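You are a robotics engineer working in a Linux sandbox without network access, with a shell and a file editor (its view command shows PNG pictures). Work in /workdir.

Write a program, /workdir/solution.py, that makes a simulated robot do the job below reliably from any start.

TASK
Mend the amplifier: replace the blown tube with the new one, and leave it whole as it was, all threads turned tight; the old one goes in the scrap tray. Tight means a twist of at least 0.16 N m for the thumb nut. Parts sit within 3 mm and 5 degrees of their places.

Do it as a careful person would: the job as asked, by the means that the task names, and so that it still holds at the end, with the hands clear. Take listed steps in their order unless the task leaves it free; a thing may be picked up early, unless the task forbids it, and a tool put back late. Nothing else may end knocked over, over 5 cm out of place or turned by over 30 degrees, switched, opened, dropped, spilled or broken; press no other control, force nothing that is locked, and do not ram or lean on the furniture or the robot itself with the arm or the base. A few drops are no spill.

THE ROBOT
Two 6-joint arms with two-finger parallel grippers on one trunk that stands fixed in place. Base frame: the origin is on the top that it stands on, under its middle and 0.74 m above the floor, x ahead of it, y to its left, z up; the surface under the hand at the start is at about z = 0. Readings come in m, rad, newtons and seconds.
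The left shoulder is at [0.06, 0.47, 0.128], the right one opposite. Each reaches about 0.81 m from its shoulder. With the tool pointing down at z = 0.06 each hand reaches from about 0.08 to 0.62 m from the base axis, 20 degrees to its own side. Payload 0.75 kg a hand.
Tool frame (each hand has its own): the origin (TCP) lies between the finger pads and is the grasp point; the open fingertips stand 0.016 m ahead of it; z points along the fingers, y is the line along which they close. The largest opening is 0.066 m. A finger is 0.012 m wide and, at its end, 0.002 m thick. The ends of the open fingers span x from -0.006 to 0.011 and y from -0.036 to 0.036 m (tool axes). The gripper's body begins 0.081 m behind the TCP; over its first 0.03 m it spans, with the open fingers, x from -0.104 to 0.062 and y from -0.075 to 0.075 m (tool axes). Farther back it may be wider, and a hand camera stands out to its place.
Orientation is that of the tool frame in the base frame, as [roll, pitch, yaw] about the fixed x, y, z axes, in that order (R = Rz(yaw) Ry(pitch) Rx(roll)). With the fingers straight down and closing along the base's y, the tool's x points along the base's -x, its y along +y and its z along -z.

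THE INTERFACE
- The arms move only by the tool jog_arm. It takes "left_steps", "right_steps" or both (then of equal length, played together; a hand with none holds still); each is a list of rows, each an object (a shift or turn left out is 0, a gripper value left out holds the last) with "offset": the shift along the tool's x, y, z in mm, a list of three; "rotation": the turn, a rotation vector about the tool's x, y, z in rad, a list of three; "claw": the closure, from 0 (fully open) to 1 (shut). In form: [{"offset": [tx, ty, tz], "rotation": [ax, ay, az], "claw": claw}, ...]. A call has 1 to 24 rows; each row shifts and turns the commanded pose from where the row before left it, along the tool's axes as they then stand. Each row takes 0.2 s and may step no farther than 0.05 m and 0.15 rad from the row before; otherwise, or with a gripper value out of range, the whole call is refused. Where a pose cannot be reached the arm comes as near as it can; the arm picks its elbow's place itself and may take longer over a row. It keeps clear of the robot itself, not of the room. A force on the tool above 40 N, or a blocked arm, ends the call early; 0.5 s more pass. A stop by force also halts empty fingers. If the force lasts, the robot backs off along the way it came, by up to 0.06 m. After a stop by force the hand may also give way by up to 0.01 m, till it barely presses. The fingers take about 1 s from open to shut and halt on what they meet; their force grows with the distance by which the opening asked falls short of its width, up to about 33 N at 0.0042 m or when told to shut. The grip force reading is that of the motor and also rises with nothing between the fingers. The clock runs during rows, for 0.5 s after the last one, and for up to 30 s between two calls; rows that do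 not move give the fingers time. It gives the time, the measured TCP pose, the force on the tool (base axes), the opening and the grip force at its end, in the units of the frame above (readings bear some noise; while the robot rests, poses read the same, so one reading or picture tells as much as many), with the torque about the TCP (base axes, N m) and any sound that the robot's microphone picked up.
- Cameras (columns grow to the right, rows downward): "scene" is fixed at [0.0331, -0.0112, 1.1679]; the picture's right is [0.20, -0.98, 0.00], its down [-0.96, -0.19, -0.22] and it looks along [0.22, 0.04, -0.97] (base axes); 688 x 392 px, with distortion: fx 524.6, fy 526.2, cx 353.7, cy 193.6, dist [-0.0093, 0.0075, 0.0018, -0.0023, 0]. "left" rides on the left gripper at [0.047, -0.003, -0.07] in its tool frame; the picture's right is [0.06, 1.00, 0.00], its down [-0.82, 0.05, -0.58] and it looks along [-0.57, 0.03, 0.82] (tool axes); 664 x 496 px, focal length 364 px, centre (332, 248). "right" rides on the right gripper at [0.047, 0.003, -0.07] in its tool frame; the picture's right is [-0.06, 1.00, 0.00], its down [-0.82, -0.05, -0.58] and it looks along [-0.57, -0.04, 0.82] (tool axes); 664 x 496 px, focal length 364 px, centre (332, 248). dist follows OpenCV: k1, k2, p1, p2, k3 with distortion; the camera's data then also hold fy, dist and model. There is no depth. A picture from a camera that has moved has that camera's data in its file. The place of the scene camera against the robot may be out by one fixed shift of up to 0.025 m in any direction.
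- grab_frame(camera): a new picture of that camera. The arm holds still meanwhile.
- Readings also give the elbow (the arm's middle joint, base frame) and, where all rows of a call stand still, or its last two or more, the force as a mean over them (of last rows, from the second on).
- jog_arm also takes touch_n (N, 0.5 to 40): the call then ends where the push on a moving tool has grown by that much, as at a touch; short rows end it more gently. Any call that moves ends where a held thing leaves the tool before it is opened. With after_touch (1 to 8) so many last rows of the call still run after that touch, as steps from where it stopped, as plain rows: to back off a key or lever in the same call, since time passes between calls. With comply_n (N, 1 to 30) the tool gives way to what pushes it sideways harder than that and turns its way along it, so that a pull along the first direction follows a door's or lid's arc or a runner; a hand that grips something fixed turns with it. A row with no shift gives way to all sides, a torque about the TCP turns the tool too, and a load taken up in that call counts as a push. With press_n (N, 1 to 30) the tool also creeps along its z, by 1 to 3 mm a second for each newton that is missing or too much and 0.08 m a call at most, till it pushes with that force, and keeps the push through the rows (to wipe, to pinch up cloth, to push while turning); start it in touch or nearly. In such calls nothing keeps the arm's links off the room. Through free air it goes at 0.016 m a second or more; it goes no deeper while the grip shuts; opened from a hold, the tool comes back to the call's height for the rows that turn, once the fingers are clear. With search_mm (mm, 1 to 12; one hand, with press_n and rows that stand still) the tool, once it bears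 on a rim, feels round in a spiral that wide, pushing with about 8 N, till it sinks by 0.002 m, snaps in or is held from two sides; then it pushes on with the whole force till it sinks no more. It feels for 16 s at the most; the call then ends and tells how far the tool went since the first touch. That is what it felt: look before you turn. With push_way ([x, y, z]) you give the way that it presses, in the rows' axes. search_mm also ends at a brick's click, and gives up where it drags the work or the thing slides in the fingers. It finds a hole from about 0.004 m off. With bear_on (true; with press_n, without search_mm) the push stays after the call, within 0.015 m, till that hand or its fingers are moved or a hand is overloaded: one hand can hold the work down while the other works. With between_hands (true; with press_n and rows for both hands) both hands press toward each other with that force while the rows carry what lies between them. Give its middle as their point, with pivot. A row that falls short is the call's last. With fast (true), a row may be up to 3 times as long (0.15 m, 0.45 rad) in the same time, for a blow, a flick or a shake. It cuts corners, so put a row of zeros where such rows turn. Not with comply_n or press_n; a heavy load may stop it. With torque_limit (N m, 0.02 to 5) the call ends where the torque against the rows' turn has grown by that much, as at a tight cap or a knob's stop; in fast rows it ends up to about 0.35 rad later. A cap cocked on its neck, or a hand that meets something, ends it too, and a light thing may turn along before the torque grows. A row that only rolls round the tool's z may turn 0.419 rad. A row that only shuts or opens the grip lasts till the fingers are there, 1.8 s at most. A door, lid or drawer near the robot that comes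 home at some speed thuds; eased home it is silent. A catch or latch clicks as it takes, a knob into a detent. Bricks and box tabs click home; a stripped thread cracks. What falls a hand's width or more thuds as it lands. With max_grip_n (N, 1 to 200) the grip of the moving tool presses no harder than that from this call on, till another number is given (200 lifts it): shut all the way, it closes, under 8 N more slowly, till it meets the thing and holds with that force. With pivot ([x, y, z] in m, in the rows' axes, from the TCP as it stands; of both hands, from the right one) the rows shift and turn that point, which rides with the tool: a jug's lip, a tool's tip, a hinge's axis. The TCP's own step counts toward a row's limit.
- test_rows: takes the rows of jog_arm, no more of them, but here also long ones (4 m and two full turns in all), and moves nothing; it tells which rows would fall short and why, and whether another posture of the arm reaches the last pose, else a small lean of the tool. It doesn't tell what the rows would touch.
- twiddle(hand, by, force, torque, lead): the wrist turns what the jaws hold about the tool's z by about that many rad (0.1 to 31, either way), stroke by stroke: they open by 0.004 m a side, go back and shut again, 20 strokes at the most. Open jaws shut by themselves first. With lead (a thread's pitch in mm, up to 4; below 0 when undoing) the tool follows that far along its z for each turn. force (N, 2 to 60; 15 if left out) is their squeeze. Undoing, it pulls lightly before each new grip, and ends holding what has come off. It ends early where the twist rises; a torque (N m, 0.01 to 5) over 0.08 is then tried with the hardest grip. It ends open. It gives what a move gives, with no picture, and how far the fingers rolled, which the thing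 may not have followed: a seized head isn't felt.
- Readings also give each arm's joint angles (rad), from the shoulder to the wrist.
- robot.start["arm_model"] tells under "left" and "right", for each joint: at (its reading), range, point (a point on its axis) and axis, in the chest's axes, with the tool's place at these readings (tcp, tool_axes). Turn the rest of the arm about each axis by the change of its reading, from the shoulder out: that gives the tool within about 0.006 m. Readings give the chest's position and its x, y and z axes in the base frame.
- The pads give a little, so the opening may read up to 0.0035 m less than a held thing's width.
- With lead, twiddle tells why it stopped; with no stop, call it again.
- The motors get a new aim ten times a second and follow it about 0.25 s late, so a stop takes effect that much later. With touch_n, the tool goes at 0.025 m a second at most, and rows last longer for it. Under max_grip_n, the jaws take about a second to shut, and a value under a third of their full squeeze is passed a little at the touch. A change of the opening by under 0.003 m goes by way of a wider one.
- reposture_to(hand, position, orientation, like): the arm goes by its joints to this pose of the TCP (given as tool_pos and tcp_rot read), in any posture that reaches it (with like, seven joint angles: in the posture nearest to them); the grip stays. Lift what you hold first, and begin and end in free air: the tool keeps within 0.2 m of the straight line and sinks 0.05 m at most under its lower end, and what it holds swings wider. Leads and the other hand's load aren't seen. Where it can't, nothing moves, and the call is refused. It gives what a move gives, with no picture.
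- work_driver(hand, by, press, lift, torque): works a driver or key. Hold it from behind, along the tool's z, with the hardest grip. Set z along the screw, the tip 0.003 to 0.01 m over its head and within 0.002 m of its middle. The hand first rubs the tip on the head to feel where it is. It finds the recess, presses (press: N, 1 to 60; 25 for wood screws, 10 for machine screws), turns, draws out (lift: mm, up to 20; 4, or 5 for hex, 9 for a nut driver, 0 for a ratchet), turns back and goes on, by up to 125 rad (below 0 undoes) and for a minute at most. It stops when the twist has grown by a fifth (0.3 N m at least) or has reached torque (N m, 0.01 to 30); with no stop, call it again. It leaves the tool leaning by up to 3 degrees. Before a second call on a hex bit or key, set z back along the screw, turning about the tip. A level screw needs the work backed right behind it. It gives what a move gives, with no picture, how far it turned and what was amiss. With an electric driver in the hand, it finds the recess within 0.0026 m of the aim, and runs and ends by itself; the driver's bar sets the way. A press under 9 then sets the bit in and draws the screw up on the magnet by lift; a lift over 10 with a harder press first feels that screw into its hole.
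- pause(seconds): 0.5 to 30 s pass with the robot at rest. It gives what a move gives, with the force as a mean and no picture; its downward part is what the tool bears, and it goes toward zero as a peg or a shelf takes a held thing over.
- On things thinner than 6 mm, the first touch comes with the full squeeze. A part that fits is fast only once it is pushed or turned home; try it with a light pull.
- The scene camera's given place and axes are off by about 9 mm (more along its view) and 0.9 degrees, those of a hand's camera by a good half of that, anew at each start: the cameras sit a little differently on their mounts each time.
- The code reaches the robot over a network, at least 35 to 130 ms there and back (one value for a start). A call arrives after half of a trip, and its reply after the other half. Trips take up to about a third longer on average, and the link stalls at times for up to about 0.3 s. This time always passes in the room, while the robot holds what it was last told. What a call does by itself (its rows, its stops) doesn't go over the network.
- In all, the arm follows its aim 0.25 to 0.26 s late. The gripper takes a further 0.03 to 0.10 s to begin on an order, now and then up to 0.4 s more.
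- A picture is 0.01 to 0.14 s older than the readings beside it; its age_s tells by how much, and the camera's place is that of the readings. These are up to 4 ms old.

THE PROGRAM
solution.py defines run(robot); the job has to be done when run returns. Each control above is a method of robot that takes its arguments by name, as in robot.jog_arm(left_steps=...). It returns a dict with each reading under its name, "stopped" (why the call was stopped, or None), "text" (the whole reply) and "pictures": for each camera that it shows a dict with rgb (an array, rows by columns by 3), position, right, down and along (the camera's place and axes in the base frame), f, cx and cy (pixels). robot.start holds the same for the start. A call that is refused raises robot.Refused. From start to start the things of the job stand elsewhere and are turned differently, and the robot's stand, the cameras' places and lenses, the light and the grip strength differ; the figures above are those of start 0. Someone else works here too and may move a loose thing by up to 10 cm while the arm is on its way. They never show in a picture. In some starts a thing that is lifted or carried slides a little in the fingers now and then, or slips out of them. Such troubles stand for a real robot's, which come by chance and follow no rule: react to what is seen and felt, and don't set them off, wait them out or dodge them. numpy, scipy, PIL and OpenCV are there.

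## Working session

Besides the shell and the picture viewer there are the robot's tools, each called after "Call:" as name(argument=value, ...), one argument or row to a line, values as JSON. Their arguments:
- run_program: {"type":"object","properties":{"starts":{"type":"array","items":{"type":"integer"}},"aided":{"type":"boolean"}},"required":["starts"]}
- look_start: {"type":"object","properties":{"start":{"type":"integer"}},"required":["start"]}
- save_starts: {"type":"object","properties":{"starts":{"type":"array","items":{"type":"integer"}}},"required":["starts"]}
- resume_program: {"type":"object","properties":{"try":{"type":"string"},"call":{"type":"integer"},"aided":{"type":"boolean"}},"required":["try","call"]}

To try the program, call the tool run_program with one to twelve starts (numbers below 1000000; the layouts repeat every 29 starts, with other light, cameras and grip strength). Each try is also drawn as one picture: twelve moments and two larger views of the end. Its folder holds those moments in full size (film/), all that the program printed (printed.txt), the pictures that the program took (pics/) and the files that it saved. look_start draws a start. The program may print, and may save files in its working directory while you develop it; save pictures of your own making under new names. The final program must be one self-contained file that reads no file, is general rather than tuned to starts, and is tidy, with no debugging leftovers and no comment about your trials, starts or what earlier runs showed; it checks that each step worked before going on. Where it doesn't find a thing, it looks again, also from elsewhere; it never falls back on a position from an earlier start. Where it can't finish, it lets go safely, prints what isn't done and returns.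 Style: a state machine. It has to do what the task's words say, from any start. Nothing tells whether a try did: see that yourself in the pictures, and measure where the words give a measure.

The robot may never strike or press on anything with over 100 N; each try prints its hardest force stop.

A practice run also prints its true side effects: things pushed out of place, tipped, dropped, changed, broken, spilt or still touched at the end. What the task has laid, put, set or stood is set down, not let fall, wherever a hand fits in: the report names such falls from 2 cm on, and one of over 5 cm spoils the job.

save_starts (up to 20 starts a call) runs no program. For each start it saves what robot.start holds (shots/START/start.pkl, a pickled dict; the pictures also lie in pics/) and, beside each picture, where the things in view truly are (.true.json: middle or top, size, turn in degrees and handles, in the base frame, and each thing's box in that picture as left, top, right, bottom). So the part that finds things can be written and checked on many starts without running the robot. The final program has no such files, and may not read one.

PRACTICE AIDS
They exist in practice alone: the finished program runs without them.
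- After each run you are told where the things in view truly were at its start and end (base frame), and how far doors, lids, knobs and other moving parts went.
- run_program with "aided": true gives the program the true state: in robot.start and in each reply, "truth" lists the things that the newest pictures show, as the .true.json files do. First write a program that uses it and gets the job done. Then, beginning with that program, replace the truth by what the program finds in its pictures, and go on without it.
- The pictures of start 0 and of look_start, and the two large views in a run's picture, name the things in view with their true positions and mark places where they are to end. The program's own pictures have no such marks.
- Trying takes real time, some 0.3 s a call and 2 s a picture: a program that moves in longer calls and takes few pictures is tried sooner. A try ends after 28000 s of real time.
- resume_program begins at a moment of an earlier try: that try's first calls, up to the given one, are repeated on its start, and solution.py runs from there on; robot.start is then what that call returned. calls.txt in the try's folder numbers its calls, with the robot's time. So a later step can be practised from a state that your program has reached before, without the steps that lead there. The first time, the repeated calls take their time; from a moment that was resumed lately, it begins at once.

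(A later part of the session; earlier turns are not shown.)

```bash
cd /workdir && cat src/60_* src/70_*
```

```text
# ---------------------------------------------------------------- the bench

class TableMap:
    """Where the table was seen bare, and where the leaflets stand."""

    PITCH = 2.5 * MM

    def __init__(self):
        self.grid = table_grid((-0.15, 0.7), (-0.7, 0.7), self.PITCH)
        self.bare, self.ever_bare, self.paper = np.zeros((3, *self.grid.shape[:2]), bool)

    def cells(self, points):
        return (points[..., :2] - self.grid[0, 0, :2]) / self.PITCH

    def read(self, layer, points):
        row, column = np.moveaxis(self.cells(points).round().clip(0, np.subtract(layer.shape, 1)).astype(int), -1, 0)
        return layer[row, column]

    def cover(self, solids, eye=100 * UP, margin=0):
        """The cells that these solids hide from an eye."""
        mask = np.zeros(self.bare.shape, np.uint8)
        for solid in solids:
            shadow = eye + (solid.points - eye) * eye[2] / np.maximum(eye[2] - solid.points[:, 2:], 0.02)
            paint_hull(mask, self.cells(shadow)[:, ::-1], margin + round(solid.radius / self.PITCH))
        return mask > 0

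    def room(self, free):
        """Each cell's distance from the nearest one that is not free."""
        return cv2.distanceTransform(free.astype(np.uint8), cv2.DIST_L2, 5) * self.PITCH

    def note(self, view, solids):
        eye, pixels = view.pose[:3, 3], view.project(self.grid)
        seen = view.shows(pixels) & (norm(self.grid - eye, axis=-1) < 3 * eye[2])
        green = seen & (sample(view.maps['green'], pixels) > 0.5)
        seen &= ~self.cover(solids, eye, 3)
        self.bare = green | self.bare & ~seen
        self.ever_bare |= green
        self.paper |= seen & (sample(view.maps['white'], pixels) > 0.5)

    def leaflet_room(self):
        paper = (self.paper & ~self.ever_bare).astype(np.float32)
        return self.room(cv2.GaussianBlur(paper, (0, 0), 0.02 / self.PITCH) < 0.4)


@functools.lru_cache
def hand_points(millimetres):
    return filling(finger_solids(millimetres * MM, whole=True), 0.01), filling(GRIPPER, 0.022)


class Bench:
    """What is known of the things on the table, and the looks that keep it true."""

    def __init__(self, robot):
        self.robot, self.calibration, self.table = robot, Calibration(), TableMap()
        self.arms = self.left, self.right = [Arm(robot, side, self.calibration) for side in ('left', 'right')]
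        self.nuts = [Nut(f'{arm.side} thumb nut', NUT, arm, NUT_SEATS[arm.side]) for arm in self.arms]
        self.cage = Cage('cage', CAGE, self.right, CAGE_SEAT)
        self.old = Tube('blown tube', OLD_TUBE, self.right, TUBE_SEAT)
        self.new = Tube('new tube', NEW_TUBE, self.right, TUBE_SEAT, seated=False)
        self.tray = Tray('scrap tray', TRAY, self.left, seated=False)
        self.things = [*self.nuts, self.cage, self.old, self.new, self.tray]

    @property
    def amplifier(self):
        return self.calibration.amplifier

    def other(self, arm):
        return self.left if arm is self.right else self.right

    # ---- solids

    def fitted(self):
        """The loose things that now count as parts of the amplifier."""
        return [thing for thing in (*self.nuts, self.cage)
                if thing.seated and not thing.holder and (thing is self.cage or thing.tight)]

    def landmarks(self, without=None):
        """The amplifier as it now is, in its own frame."""
        parts = [solid for thing in self.fitted() if thing is not without for solid in placed(thing.solids, thing.local)]
        studs = [solid for nut in self.nuts if not nut.seated for solid in placed(STUD, nut.seat)]
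        return CHASSIS + ([] if self.cage.near_seat(0.02, 0.03) else UNDER_CAGE) + studs + parts

    def loose(self, without=None):
        left_out = [without, *self.fitted()]
        if self.cage.near_seat(0.02, 0.03):
            left_out += [tube for tube in (self.old, self.new) if tube.seated]
        return [solid for thing in self.things if thing not in left_out and thing.local is not None
                for solid in thing.obstacle()]

    def solids(self, without=None):
        return placed(self.landmarks(without), self.amplifier) + TRUNK + self.loose(without)

    def floor(self, point):
        return DECK * (CHASSIS[0].distance(apply(inv(self.amplifier), point * [1, 1, 0] + UP * DECK / 2)) < 0)

    # ---- looks

    def align(self, view, camera):
        """Correct the calibration by the amplifier's outline; camera(x) is the camera's pose."""
        others = placed(TRUNK + self.loose(), inv(self.amplifier))
        view.exact = self.calibration.update(
            view, self.landmarks(), lambda x: inv(flat_pose(*x[:3])) @ camera(x), 0.5, others=others)
        view.pose = camera(self.calibration.x)

    def look(self, arm):
        view = arm.view_of(self.robot.grab_frame(camera=arm.side)['pictures'][arm.side])
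        view.hidden = (view.cover(placed(finger_solids(arm.width, whole=True), arm.pose), 4)
                       | view.cover(self.other(arm).solids(), 4))
        self.align(view, lambda x: arm.forward(arm.joints + arm.offsets(x)) @ arm.mount(x))
        self.table.note(view, self.solids() + self.other(arm).solids())
        return view

    def overview(self, first=False):
        """A picture of the scene camera.  The amplifier is sought anew if it is not where it was."""
        view = View(self.robot.grab_frame(camera='scene')['pictures']['scene'])
        stated, arms = view.pose, self.left.solids() + self.right.solids()

        def camera(x):
            return stated @ step_pose(x[self.calibration.index['scene']])

        view.pose = camera(self.calibration.x)
        view.hidden, view.exact = view.cover(arms, 5), False
        if first:
            self.calibration.update(view, TRUNK, camera, 0.55)
            view.pose = camera(self.calibration.x)
        else:
            self.align(view, camera)
        fit = None if view.exact else find_amplifier(view, self.landmarks())
        if fit:
            self.calibration.set_amplifier(fit.pose, 0.012)
            self.align(view, camera)
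        if view.exact and not first:
            self.table.note(view, self.solids() + arms)
        return view

    def guesses(self, thing, views, others):
        """Poses in which the thing would explain patches of its colour, the likeliest first."""
        warm = ('brass', 'yellow')
        alike = [s for s in others if s.colour != 'red' and (s.colour in warm) == (thing.COLOUR in warm)]
        size = norm(thing.points - thing.middle, axis=1).max()
        shifts = table_grid((-0.5, 0.51), (-0.5, 0.51), 1 / 16).reshape(-1, 3) * size
        found = []
        for view in views:
            mask = (view.maps[thing.COLOUR] > 0.5) & (view.hidden + view.cover(alike, 2) == 0)
            mask = cv2.morphologyEx(mask.astype(np.uint8), cv2.MORPH_OPEN, np.ones((3, 3)))
            for (area, pixel), floor in itertools.product(blobs(mask, 12)[:30], (0, DECK)):
                at = view.on_plane(pixel, floor + thing.middle[2])
                share = area * (norm(at - view.pose[:3, 3]) / size / view.focal) ** 2
                if not (0.15 < share < 4 and -0.15 < at[0] < 0.62 and abs(at[1]) < 0.62):
                    continue
                near = [s for s in others if s.distance(at) < size + 0.1]
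                for rest in thing.RESTS:
                    height = floor + (rest @ thing.middle)[2] - (thing.points @ rest[2]).min()
                    centre = view.on_plane(pixel, height)
                    borne = self.floor(centre + shifts) == floor
                    if borne.any():
                        pose = frame(rest, centre - rest @ thing.middle)
                        merit = merits(views, thing.solids, pose, shifts[borne], near)
                        found.append((merit.max() + 0.05 * (rest[2, 2] > 0.99), shifted(pose, shifts[borne][merit.argmax()])))
        return [pose for merit, pose in sorted(found, key=lambda guess: -guess[0])[:6] if merit > 0.2]

    def locate(self, thing, views, anywhere=True):
        """Find a thing at rest near where it was, else anywhere in the pictures."""
        others = self.solids(thing)

        def best(guesses):
            fits = []
            for guess in guesses:
                standing = guess[2, 2] > math.cos(10 * DEG)
                if standing:
                    guess = flat_pose(*guess[:2, 3], split(guess)[1], guess[2, 3])
                fit = fit_thing(views, thing.solids, guess, (1, 1, 4) if standing else (6, 6, 8), (4, 4, 2), others)
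                if fit.score > thing.LEAST_SCORE and fit.merit > 0.2 and fit.count >= 12:
                    fits.append((fit.score + fit.merit + 0.1 * standing, fit))
            return max(fits, key=lambda entry: entry[0], default=(0, None))[1]

        near = best([] if thing.local is None else [thing.pose])
        fit = near or anywhere and best(self.guesses(thing, views, others))
        if fit:
            thing.pose = fit.pose
            thing.study(views, moved=not near)
        return bool(fit)

    def gauge(self, thing, views):
        """Measure how a held thing sits in the fingers."""
        for wide in (1, 2.5):
            fit = fit_thing(views, thing.solids, thing.pose, np.multiply((2, 4, 2), wide),
                            np.multiply((2.5, 0.7, 2.5), wide), self.solids(thing), thing.holder.pose)
            if fit.score > thing.LEAST_SCORE and fit.count >= 12:
                thing.pose = fit.pose
                thing.study(views[:1], moved=False)
                return True
        return False

    # ---- room

    def clearance(self, arm, without=None, width=None, load=None, alone=False):
        """A function that tells, for a pose of the hand, how far the arm stays from all else."""
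        solids = self.solids(without) + ([] if alone else self.other(arm).solids())
        fingers, body = hand_points(round((width or arm.width) / MM))
        tips = np.vstack([fingers, apply(load.local, load.points)]) if load else fingers
        allowance = np.r_[np.full(len(tips), 6 * MM), np.zeros(len(body)), np.full(6, -0.04)]
        ground = np.r_[np.zeros(len(tips)), np.full(len(body) + 6, 0.02)]
        leaflets = self.table.leaflet_room()

        def room(pose):
            points = np.vstack([apply(pose, tips), apply(pose, body), np.linspace(*arm.links(arm.inverse(pose))[1:], 6)])
            least = np.minimum(points[:, 2] - ground, np.maximum(self.table.read(leaflets, points), points[:, 2] - 0.27))
            for solid in solids:
                near = ((points - solid.middle) ** 2).sum(1) < (solid.size + 0.07) ** 2
                least[near] = np.minimum(least[near], solid.distance(points[near]))
            return (least + allowance).min()
        return room

    def spots(self, thing):
        """Poses in which a held thing can stand free on the table or the deck, the handiest first."""
        table, (body, *rest) = self.table, self.solids(thing)
        deck = table.room(table.cover([body])) > 4 * MM
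        room = table.room((table.bare & ~table.cover([body], margin=1) | deck) & ~table.cover(rest))
        stride, yaws = (6, circle(12)) if thing is self.cage else (2, [0.0])
        cells = table.grid[::stride, ::stride][room[::stride, ::stride] > 0.015]
        cells[:, 2] = self.floor(cells)
        reaches = [norm(cells[:, :2] - arm.shoulder[:2], axis=1) for arm in (thing.arm, thing.holder)]
        effort = (norm(cells - thing.pose[:3, 3], axis=1) + 0.5 * reaches[0] * (thing is self.cage)
                  + 3 * sum(abs(reach - reach.clip(0.22, 0.53)) for reach in reaches) * (thing not in self.nuts))
        costs = []
        for yaw in yaws:
            least = table.read(room, cells[:, None] + apply(flat_pose(0, 0, yaw), thing.points)).min(1)
            costs.append(np.where(least > 7 * MM, effort + 0.05 * abs(yaw) - 0.25 * ramp(least, 0, thing.ROOM), np.inf))
        costs = np.array(costs)
        for _ in range(50):
            if not np.isfinite(costs).any():
                return
            k, i = np.unravel_index(costs.argmin(), costs.shape)
            yield flat_pose(*cells[i, :2], yaws[k], cells[i, 2])
            costs[k, norm(cells - cells[i], axis=1) < 0.015] = np.inf


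# ---------------------------------------------------------------- ways

class Pilot:
    """Takes the hands about the bench without touching anything."""

    SNUG, AMPLE = 8 * MM, 22 * MM

    def __init__(self, bench):
        self.bench = bench

    def allows(self, arm, pose, room):
        """Whether the hand can come down to this pose."""
        return (min(arm.leeway(pose), arm.leeway(raised(pose, 0.015))) > 0.01 and room(pose) > self.SNUG
                and room(arm.leaned(raised(pose, 0.06))) > self.SNUG)

    def ways(self, arm, goal, passable):
        """Lists of poses by which to reach the goal: none, then ever higher ones, then any."""
        yield []
        ends, lowest = (arm.pose, goal), max(arm.pose[2, 3], goal[2, 3])
        for reach, height in itertools.product((1.0, 0.33), np.arange(lowest, max(lowest + 0.01, 0.4), 0.025)):
            lifted = [raised(pose, height - pose[2, 3]) for pose in ends]
            drawn_in = [arm.drawn_in(pose, reach) for pose in lifted]
            yield [lifted[0], *drawn_in, lifted[1]]
        shifts = sorted(np.random.default_rng(0).uniform((-0.16, -0.16, 0), 0.16, (120, 3)), key=norm)
        exits = [[shifted(end, shift) for shift in shifts if passable([end, arm.leaned(shifted(end, shift))])]
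                 for end in ends]
        yield from itertools.product(*(poses[::1 + len(poses) // 14] for poses in exits))

    def travel(self, arm, goal):
        room = self.bench.clearance(arm, arm.held, load=arm.held)
        ends = [(pose[:3, 3], min(room(pose), self.AMPLE) - 3 * MM) for pose in (arm.pose, goal)]

        def clear(pose):
            need = min(self.AMPLE, *(margin + 0.12 * norm(pose[:2, 3] - at[:2]) for at, margin in ends))
            return arm.leeway(pose, arm.PASSABLE) > -0.04 and room(pose) >= need

        def passable(poses):
            joints = [arm.inverse(pose) for pose in poses]
            return all(clear(pose) for a, b in zip(joints, joints[1:]) for pose in arm.between(a, b, 0.02)[1:])

        for way in self.ways(arm, goal, passable):
            poses = [arm.pose, *map(arm.leaned, way), goal]
            if passable(poses):
                for before, pose in zip(poses, poses[1:]):
                    if norm(pose - before) > 1e-3:
                        arm.move(pose, 0.025 if arm.held else 0.04)
                return
        raise Trouble(f'the {arm.side} hand has no free way')

    def stow(self, arm):
        """Bring an empty hand back in front of its own base."""
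        rest = hand_pose((0.22, arm.shoulder[1], 0.28), 0)
        if not arm.held and norm(arm.miss(rest)) > 0.04:
            self.travel(arm, rest)

    def go(self, arm, pose):
        self.stow(self.bench.other(arm))
        self.travel(arm, arm.leaned(pose))

    def vantage(self, point, arms, target=None, distance=0.2, dislike=lambda heading: 0):
        """An arm, and a pose from which its camera has a point in plain sight."""
        aim = frame(None, (distance * math.sin(18 * DEG) - 0.047, 0, 0.069 - distance * math.cos(18 * DEG)))
        options = []
        for arm, heading, tilt in itertools.product(arms, circle(18), (-15, 0, 15, 30, 45)):
            pose = hand_pose(point, heading, tilt * DEG) @ aim
            if arm.leeway(pose) > 0.03:
                effort = abs(arm.inverse(pose) - arm.joints) @ [0.5, 0.5, 0.3, 0.1, 0.1, 0.1]
                options.append((effort + abs(tilt - 15) / 30 + dislike(heading), arm, pose))
        rooms = {arm: self.bench.clearance(arm, arm.held, load=arm.held, alone=not self.bench.other(arm).held) for arm in arms}
        solids = self.bench.solids(target) + [s for arm in self.bench.arms if arm not in arms for s in arm.solids()]
        for _, arm, pose in sorted(options, key=lambda option: option[0]):
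            eye = (pose @ arm.mount())[:3, 3]
            if not any(s.blocks(eye, point[None], 0.9)[0] for s in solids) and rooms[arm](pose) > self.AMPLE:
                return arm, pose
        return None, None

    def look_at(self, point, **wishes):
        """A picture of a point by an empty hand, or None if neither can get it."""
        arm, pose = self.vantage(point, [arm for arm in self.bench.arms if not arm.held], **wishes)
        if arm is None:
            return None
        self.go(arm, pose)
        if arm.width < 0.055:
            arm.open()
        return self.bench.look(arm)
```

```bash
cd /workdir && cat src/80_*
```

```text
# ---------------------------------------------------------------- the job

class Job:
    """The state machine.  Each state is a method that returns the next one."""

    MOST_VISITS, MOST_TROUBLES = 14, 25
    TIGHT_TWIST = 0.26      # N m; 0.16 is asked

    def __init__(self, robot):
        self.robot, self.bench = robot, Bench(robot)
        self.pilot = Pilot(self.bench)
        self.state, self.thing, self.surveyed = self.survey, None, False
        self.visits = collections.Counter()
        self.troubles = []

    def step(self):
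        self.visits[self.state.__name__, self.thing] += 1
        try:
            if self.state != self.choose and self.tries >= self.MOST_VISITS:
                self.troubles.append(f'the step {self.state.__name__} keeps failing')
                self.state = self.give_up
            self.state = self.state()
        except (Trouble, self.robot.Refused) as trouble:
            self.troubles.append(str(trouble))
            self.state = self.recover if len(self.troubles) < self.MOST_TROUBLES else self.give_up

    @property
    def tries(self):
        """How often this state has run for this thing before."""
        return self.visits[self.state.__name__, self.thing] - 1

    # ---- what to do next

    def pending(self):
        """What is left to do, in order, as (thing, what it needs)."""
        bench = self.bench
        work = []
        if not bench.new.seated:
            work += [(nut, 'taking off') for nut in bench.nuts if nut.seated or nut.holder or not nut.sure]
            if bench.cage.holder or not bench.cage.sure or bench.floor(bench.cage.centre):
                work.append((bench.cage, 'taking off'))
        if bench.tray.local is None or not bench.tray.holds(bench.old):
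            work.append((bench.old, 'scrapping'))
        for thing in (bench.new, bench.cage, *bench.nuts[::-1]):
            if thing.holder or not thing.done:
                work.append((thing, 'fitting'))
        return work

    def choose(self):
        bench = self.bench
        if not self.surveyed:
            return self.survey
        work = self.pending()
        if not work:
            return self.finish
        self.thing, need = next((job for job in work if job[0].holder), work[0])
        thing = self.thing
        if thing.holder:
            if need == 'scrapping':
                return self.scrap
            if need == 'fitting' and self.can_fit(thing.holder, inv(thing.local)):
                return {Nut: self.start_nut, Tube: self.plug_in, Cage: self.fit_cage}[type(thing)]
            return self.set_aside
        self.thing = next((other for other in bench.things if other.local is None), thing)
        if not self.thing.sure:
            return self.find
        if thing in bench.nuts and thing.seated and thing.turns > 0:
            if need == 'taking off':
                return self.undo_nut if thing.turns > 0.55 else self.lift_nut
            return self.wind_nut if thing.turns < THREAD_TURNS - 0.55 else self.tighten_nut
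        return self.pick

    def can_fit(self, arm, grasp):
        """Whether this arm, with this grasp, can put the thing in its place."""
        thing = self.thing
        seat = thing.seat_for(grasp)
        if arm is not thing.arm or seat is None:
            return False
        return arm.leeway(raised(self.bench.amplifier @ seat @ grasp, thing.ENTRY)) > -0.03

    # ---- looking

    def survey(self):
        """Find the amplifier, calibrate both arms on it and note the tray and the new tube."""
        bench, views = self.bench, []
        if not bench.overview(first=True).exact:
            for arm in bench.arms:
                arm.move(arm.leaned(hand_pose((0.22, arm.shoulder[1], 0.33), 0)))
            raise Trouble('the amplifier is not in sight')
        for arm, side in ((bench.right, -1), (bench.left, 1)):
            arm.see_fingers(arm.view_of(self.robot.grab_frame(camera=arm.side)['pictures'][arm.side]))
            for heading in (0, 1.6, 3.0):
                place = apply(bench.amplifier, (0.04, 0.03 + 0.07 * side, 0.27))
                self.pilot.go(arm, hand_pose(place, -side * heading, -0.25))
                views.append(bench.look(arm))
            if sum(view.exact for view in views[-3:]) < 2:
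                raise Trouble(f'the {arm.side} camera does not find the amplifier')
        self.pilot.stow(bench.left)
        views = [view for view in (*views, bench.overview()) if view.exact]
        for thing in (bench.tray, bench.new):
            bench.locate(thing, views)
        self.surveyed = True
        return self.choose

    def sweep(self, thing):
        """Pictures that may show a thing: the scene camera's, then the hands' from place to place."""
        bench = self.bench
        for arm in bench.arms:
            self.pilot.stow(arm)
        scene = bench.overview()
        yield [scene]
        last = bench.amplifier[:3, 3] if thing.local is None else thing.centre
        for point in sorted(table_grid((0, 0.5), (-0.4, 0.45), 0.16).reshape(-1, 3), key=lambda p: norm(p - last)):
            view = self.pilot.look_at(point + UP * (bench.floor(point) + 0.02), target=thing, distance=0.33)
            if view:
                yield [scene, view]

    def inspect(self, thing):
        """Look at a thing from near by and from several sides, till its pose is sure."""
        views, headings = [], []

        def dislike(heading):
            return sum(3 * ramp(abs(wrap(heading - used)), 2.0, 0) for used in headings)

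        for _ in range(4):
            view = self.pilot.look_at(thing.centre, target=thing, distance=thing.SIGHT, dislike=dislike)
            if not view or not self.bench.locate(thing, views[-1:] + [view]):
                return False
            views.append(view)
            headings.append(bearing(view.pose[:3, 2]))
            if len(views) > 1 and (thing is not self.bench.new or thing.marked or not thing.upright):
                break
        return True

    def find(self):
        thing = self.thing
        thing.sure = (thing.local is not None and self.inspect(thing)
                      or any(self.bench.locate(thing, views) and self.inspect(thing) for views in self.sweep(thing)))
        if not thing.sure:
            raise Trouble(f'the {thing.name} is nowhere to be seen')
        return self.choose

    # ---- carrying

    def plan_grasp(self, pose, arms):
        """The best arm and grasp for the thing at this pose; one that serves to fit it comes first."""
        thing, options = self.thing, []
        for arm, (cost, grasp) in itertools.product(arms, thing.grasps(pose)):
            turning = norm(turn_of(inv(arm.pose) @ pose @ grasp))
            options.append((cost + 0.3 * turning + 10 * (not self.can_fit(arm, grasp)) + (arm is not thing.arm), arm, grasp))
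        rooms = {arm: self.bench.clearance(arm, thing, thing.OPENING, alone=True) for arm in arms}
        return next(((arm, grasp) for _, arm, grasp in sorted(options, key=lambda option: option[0])
                     if self.pilot.allows(arm, pose @ grasp, rooms[arm])), (None, None))

    def pick(self):
        bench, thing = self.bench, self.thing
        arm, grasp = self.plan_grasp(thing.pose, bench.arms)
        if arm is None:
            thing.sure = False
            raise Trouble(f'no hand can get at the {thing.name}')
        planned = thing.pose @ grasp
        top = apply(thing.pose, thing.points)[:, 2].max()
        self.pilot.go(arm, raised(planned, top + 0.04 - planned[2, 3]))
        arm.open(thing.OPENING)
        thing.sure = bench.locate(thing, [bench.look(arm)])
        change = pose_step(inv(planned) @ thing.pose @ grasp)
        if not thing.sure or norm(change[3:]) > 8 * MM or norm(change[:3]) > 12 * DEG:
            thing.sure &= norm(change[3:]) < 15 * MM
            return self.choose
        pose = thing.pose @ grasp
        arm.settle(arm.leaned(raised(pose, top + 0.02 - pose[2, 3])), 2 * MM, tries=2)
        arm.settle(pose, 1 * MM, tries=3)
        if norm(arm.miss(pose)) > 5 * MM:
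            raise Trouble(f'the hand does not get down to the {thing.name}')
        arm.grip()
        if abs(arm.width - thing.WIDTH) > 4 * MM:
            thing.sure = False
            raise Trouble(f'the fingers did not get the {thing.name}')
        thing.pose = shifted(thing.pose, -arm.pose[:3, 1] * (arm.pose[:3, 1] @ arm.miss(pose)))
        lift = 0.11 if thing is bench.cage and bench.floor(thing.centre) else 0.028
        thing.hand_to(arm)
        arm.lag.doubt(0.008)
        arm.move(arm.leaned(raised(pose, 0.018)), 4 * MM, free=False)
        arm.move(arm.leaned(raised(pose, lift)), 0.012)
        self.gauge()
        return self.choose

    def gauge(self, watcher=None):
        """Measure how the thing sits in the hand, if need be with the other hand's camera too."""
        views = [self.bench.look(arm) for arm in (self.thing.holder, watcher) if arm]
        if not self.bench.gauge(self.thing, views):
            raise Trouble(f'the {self.thing.name} cannot be made out in the hand')
        return views[0]

    def hand_for(self, goal):
        """The hand's pose that holds the thing at a pose in the amplifier's frame."""
        return self.bench.amplifier @ goal @ inv(self.thing.local)

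    def steady(self, goal, within, watcher=None):
        """Hold the thing at a pose in the amplifier's frame, correcting by sight."""
        thing, arm = self.thing, self.thing.holder
        for _ in range(4):
            arm.settle(self.hand_for(goal), 0.8 * within, thing.local[:3, 3])
            view = self.gauge(watcher)
            leaning = norm(turn_between(thing.pose[:3, 2], (self.bench.amplifier @ goal)[:3, 2]))
            if thing.offset(goal)[0] < within and leaning < 2 * DEG:
                break
        return view

    def let_go(self, height):
        """Open, withdraw and see where the thing has come to rest."""
        thing, arm = self.thing, self.thing.holder
        arm.open(thing.OPENING)
        arm.rise(height, 0.012)
        thing.sure = self.bench.locate(thing, [self.bench.look(arm)], anywhere=False)

    def plan_spot(self):
        """A free place, in the amplifier's frame, from which the thing's own arm can fit it later."""
        bench, thing, arm = self.bench, self.thing, self.thing.holder
        room = bench.clearance(arm, thing, thing.OPENING, alone=True)
        later = bench.clearance(thing.arm, thing, thing.OPENING, alone=True)
        grasps = [grasp for cost, grasp in thing.grasps(np.eye(4)) if cost < 1 and self.can_fit(thing.arm, grasp)]
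        for spot in bench.spots(thing):
            poses = [spun(spot, yaw) for yaw in circle(1 if thing is bench.cage else 24)]
            for pose in sorted(poses, key=lambda pose: norm(arm.inverse(pose @ inv(thing.local)) - arm.joints)):
                if (self.pilot.allows(arm, pose @ inv(thing.local), room)
                        and any(self.pilot.allows(thing.arm, pose @ grasp, later) for grasp in grasps)):
                    return inv(bench.amplifier) @ pose
        raise Trouble(f'there is no free place for the {thing.name}')

    def set_aside(self):
        """Stand the held thing on a free spot."""
        arm = self.thing.holder
        self.bench.overview()
        spot = self.plan_spot()
        self.pilot.go(arm, self.hand_for(raised(spot, 0.025)))
        self.steady(raised(spot, 7 * MM), 2.5 * MM)
        arm.lower(self.hand_for(raised(spot, 7 * MM)), 0.022)
        self.let_go(0.05)
        if self.thing is self.bench.new:
            self.thing.sure &= self.thing.marked
        return self.choose

    # ---- tubes

    def plan_scrapping(self):
        """A pose, in the amplifier's frame, in which the held tube lies nearly flat in the tray."""
        bench, tube, arm = self.bench, self.thing, self.thing.holder
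        room = bench.clearance(arm, tube, tube.OPENING, tube, alone=True)
        options = []
        for heading, slope, ahead in itertools.product(circle(24), range(0, 46, 3), (0, 10, 20, -10)):
            pose = flat_pose(0, 0, heading) @ frame(turn([0, (slope - 90) * DEG, 0]))
            pose = spun(pose, -heading_of(inv(tube.local)))
            pose[:3, 3] = level(heading) * ahead * MM - apply(pose, tube.middle)
            pose = bench.tray.pose @ raised(pose, TRAY_FLOOR - apply(pose, tube.points)[:, 2].min())
            options.append((slope / 10 + abs(math.sin(heading)) + abs(ahead) / 30, pose))
        for _, pose in sorted(options, key=lambda option: option[0]):
            if self.pilot.allows(arm, pose @ inv(tube.local), room):
                return inv(bench.amplifier) @ pose
        raise Trouble('the hand cannot get into the scrap tray')

    def scrap(self):
        """Lay the blown tube in the tray, while the other hand's camera watches."""
        bench, tube, arm = self.bench, self.thing, self.thing.holder
        scene = bench.overview()
        for thing in (bench.tray, bench.new):
            bench.locate(thing, [scene], anywhere=thing is bench.tray)
        place, planned = self.plan_scrapping(), bench.tray.centre
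        self.pilot.go(arm, self.hand_for(raised(place, 0.06)))
        view = self.pilot.look_at(planned, target=bench.tray, distance=Tray.SIGHT) or bench.overview()
        if not bench.locate(bench.tray, [view]):
            raise Trouble('the scrap tray is not in sight')
        if norm(bench.tray.centre - planned) > 0.015:
            return self.choose
        self.gauge()
        pose = self.hand_for(raised(self.plan_scrapping(), 7 * MM))
        arm.settle(pose, 3 * MM, tries=2)
        arm.lower(pose, 0.022)
        arm.open(tube.WIDTH + 8 * MM)
        arm.rise(0.09)
        self.pilot.stow(bench.other(arm))
        self.pilot.stow(arm)
        tube.sure = bench.locate(tube, [bench.overview()])
        return self.choose

    def plug_in(self):
        """Press the new tube into its socket, red stripe to red mark."""
        tube, arm = self.thing, self.thing.holder
        if not tube.near_seat(0.012, 0.05):
            self.pilot.go(arm, self.hand_for(raised(tube.seat, 0.045)))
            self.gauge()
        over = raised(shifted(tube.seat, self.grope()), tube.ENTRY)
        self.steady(over, 0.8 * MM)
        arm.sounds = ''
        arm.lower(self.hand_for(over), tube.ENTRY + 0.008)
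        if not tube.near_seat(4 * MM, 8 * MM):
            arm.press(12, search_mm=3)
            self.gauge()
        for force in (12, 18):
            if tube.near_seat(4 * MM, 8 * MM) and 'snap' not in arm.sounds:
                arm.press(force)
        self.gauge()
        if tube.seated:
            self.let_go(0.045)
        else:
            arm.move(raised(arm.pose, 0.012), 4 * MM, free=False)
        return self.choose

    # ---- cage

    def fit_cage(self):
        """Lower the cage over the tubes till the studs come through its flange."""
        bench, cage, arm = self.bench, self.thing, self.thing.holder
        watcher = bench.other(arm)
        if not cage.near_seat(0.012, 0.12):
            self.pilot.go(arm, self.hand_for(raised(cage.seat, 0.11)))
        self.pilot.look_at(apply(bench.amplifier, (-0.02, 0.1, DECK + 0.02)), target=cage,
                           dislike=lambda heading: 2 * abs(wrap(heading - bench.calibration.x[2] + 0.8)))
        if cage.offset(cage.seat)[1] > 0.06:
            self.steady(raised(cage.seat, 0.1), 3 * MM, watcher)
        over = raised(shifted(cage.seat, self.grope()), cage.ENTRY)
        self.steady(over, 1 * MM, watcher)
        arm.lower(self.hand_for(over), cage.ENTRY + 0.01)
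        self.gauge(watcher)
        if cage.seated:
            self.let_go(0.05)
        else:
            arm.move(self.hand_for(over), 4 * MM, free=False)
        return self.choose

    def grope(self):
        """A small shift that differs from try to try."""
        return level(2.4 * self.tries) * 0.7 * MM * math.sqrt(max(self.tries - 1, 0))

    # ---- thumb nuts

    def straddle(self):
        """Put the open fingers round the nut on its stud, leaning away from the cage."""
        bench, nut, arm = self.bench, self.thing, self.thing.arm
        grasp = next((g for g in (nut.grasp(0, tilt) for tilt in range(15, 30)) if self.can_fit(arm, g)), None)
        if grasp is None:
            raise Trouble(f'the {nut.name} is out of reach')

        def pose():
            return frame((bench.amplifier @ nut.seat)[:3, :3], nut.pose[:3, 3]) @ grasp

        if norm(arm.miss(pose())) > 0.015:
            self.pilot.go(arm, raised(pose(), 0.03))
            arm.open(nut.OPENING)
        nut.sure = bench.locate(nut, [bench.look(arm)], anywhere=False)
        if not nut.seated:
            raise Trouble(f'the {nut.name} is not on its stud')
        seen = THREAD_TURNS - nut.offset(nut.seat)[1] / THREAD_PITCH
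        nut.turns = max(np.clip(nut.turns, seen - 2, seen + 2), 0.1)
        arm.settle(pose(), 1 * MM, tries=3)
        return arm

    def undo_nut(self):
        """Turn the nut back by up to six half turns, but not off the end of its thread."""
        nut, arm = self.thing, self.straddle()
        back = math.pi / 2
        if nut.tight:
            nut.tight = False
            arm.stroke(math.pi / 4, -3 * math.pi / 4, HARD)
            nut.turns, back = nut.turns - 3 / 8, math.pi
        for _ in range(min(6, int(2 * nut.turns - 0.1))):
            arm.stroke(back, -math.pi, LIGHT)
            nut.turns, back = nut.turns - 0.5, math.pi
        arm.play([arm.opening(nut.OPENING)] + arm.roll_rows(back - math.pi / 2))
        return self.choose

    def lift_nut(self):
        """A last quarter turn and a light pull: the nut comes along, or needs more."""
        nut, arm = self.thing, self.straddle()
        arm.stroke(math.pi / 2, -math.pi / 2, FIRM)
        arm.grip()
        start = arm.pose
        nut.hand_to(arm)
        for height in (4 * MM, 8 * MM, 12 * MM):
            arm.move(raised(start, height), 4 * MM, free=False)
            if arm.miss(raised(start, height))[2] > 4.5 * MM and arm.force[2] < -6:
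                arm.move(start, 4 * MM, free=False)
                arm.open(nut.OPENING)
                return self.choose
        arm.rise(0.015)
        self.gauge()
        nut.turns = 0
        return self.choose

    def start_nut(self):
        """Set the held nut on its stud and give it the first quarter turn."""
        nut, arm = self.thing, self.thing.holder
        seat = nut.seat_for(inv(nut.local))
        if not nut.near_seat(0.012, 0.04):
            self.pilot.go(arm, self.hand_for(raised(seat, 0.03)))
            self.gauge()
        over = raised(shifted(seat, self.grope()), nut.ENTRY)
        self.steady(over, 0.9 * MM)
        arm.lower(self.hand_for(over), 0.02)
        self.gauge()
        if nut.near_seat(2.5 * MM, 7.8 * MM):
            nut.hand_to(None)
            nut.turns = 0.25
            arm.play([dict(claw=1.0)] + arm.roll_rows(math.pi / 2), max_grip_n=LIGHT)
            arm.open(nut.OPENING)
            arm.play(arm.roll_rows(-math.pi / 2))
        else:
            arm.move(self.hand_for(over), 4 * MM, free=False)
        return self.choose

    def wind_nut(self):
        """Turn the nut down by up to six half turns, to a little short of the flange."""
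        nut, arm = self.thing, self.straddle()
        back = -math.pi / 2
        for _ in range(min(6, int(2 * (THREAD_TURNS - nut.turns) - 0.1))):
            arm.stroke(back, math.pi, LIGHT)
            nut.turns, back = nut.turns + 0.5, -math.pi
        arm.play([arm.opening(nut.OPENING)] + arm.roll_rows(back + math.pi / 2))
        return self.choose

    def tighten_nut(self):
        """Turn on in small steps with a hard grip till the twist is well over what is asked."""
        nut, arm = self.thing, self.straddle()
        arm.stroke(-math.pi / 2, 0, HARD)
        twists, turned = [0.0, 0.0], 0.0
        while turned < math.pi and min(twists[-2:]) < self.TIGHT_TWIST:
            angle = 0.1 if twists[-1] < 0.1 else 0.03
            arm.play(arm.roll_rows(angle) + [{}] * 2)
            twists.append(arm.twist)
            turned += angle
        arm.open(nut.OPENING)
        arm.play(arm.roll_rows(math.pi / 2 - turned))
        arm.rise(0.03, 0.01)
        nut.sure = self.bench.locate(nut, [self.bench.look(arm)], anywhere=False)
        nut.tight = sorted(twists)[-2] > 0.85 * self.TIGHT_TWIST and nut.near_seat(3 * MM, 2.5 * MM)
        return self.choose

    # ---- endings

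    def withdraw(self, arm):
        """Lift a hand out of whatever it is in, letting go of all but a thing that it carries."""
        if not arm.held:
            arm.open(max(arm.width, min(arm.width + 0.012, 0.04)))
        if arm.pose[2, 3] < 0.22:
            arm.rise(0.04, 0.008)

    def recover(self):
        for arm in self.bench.arms:
            self.withdraw(arm)
        if self.surveyed:
            self.bench.calibration.set_amplifier(self.bench.amplifier, 2 * MM)
            self.bench.overview()
        return self.choose

    def finish(self):
        for arm in self.bench.arms:
            self.pilot.stow(arm)
        print('The amplifier is mended and the blown tube is in the scrap tray.')

    def give_up(self):
        """Put down what is held, clear the hands and tell what is not done."""
        for arm in self.bench.arms:
            try:
                if arm.held:
                    arm.lower(arm.pose, arm.pose[2, 3])
                    arm.open(arm.held.OPENING)
                self.withdraw(arm)
                self.pilot.stow(arm)
            except (Trouble, self.robot.Refused) as trouble:
                print(f'The {arm.side} hand could not be cleared: {trouble}.')
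        print(f'Stopped because {self.troubles[-1]}.')
        for thing, need in self.pending():
            print(f'Not done: {need} the {thing.name}.')


def run(robot):
    job = Job(robot)
    while job.state:
        job.step()
```

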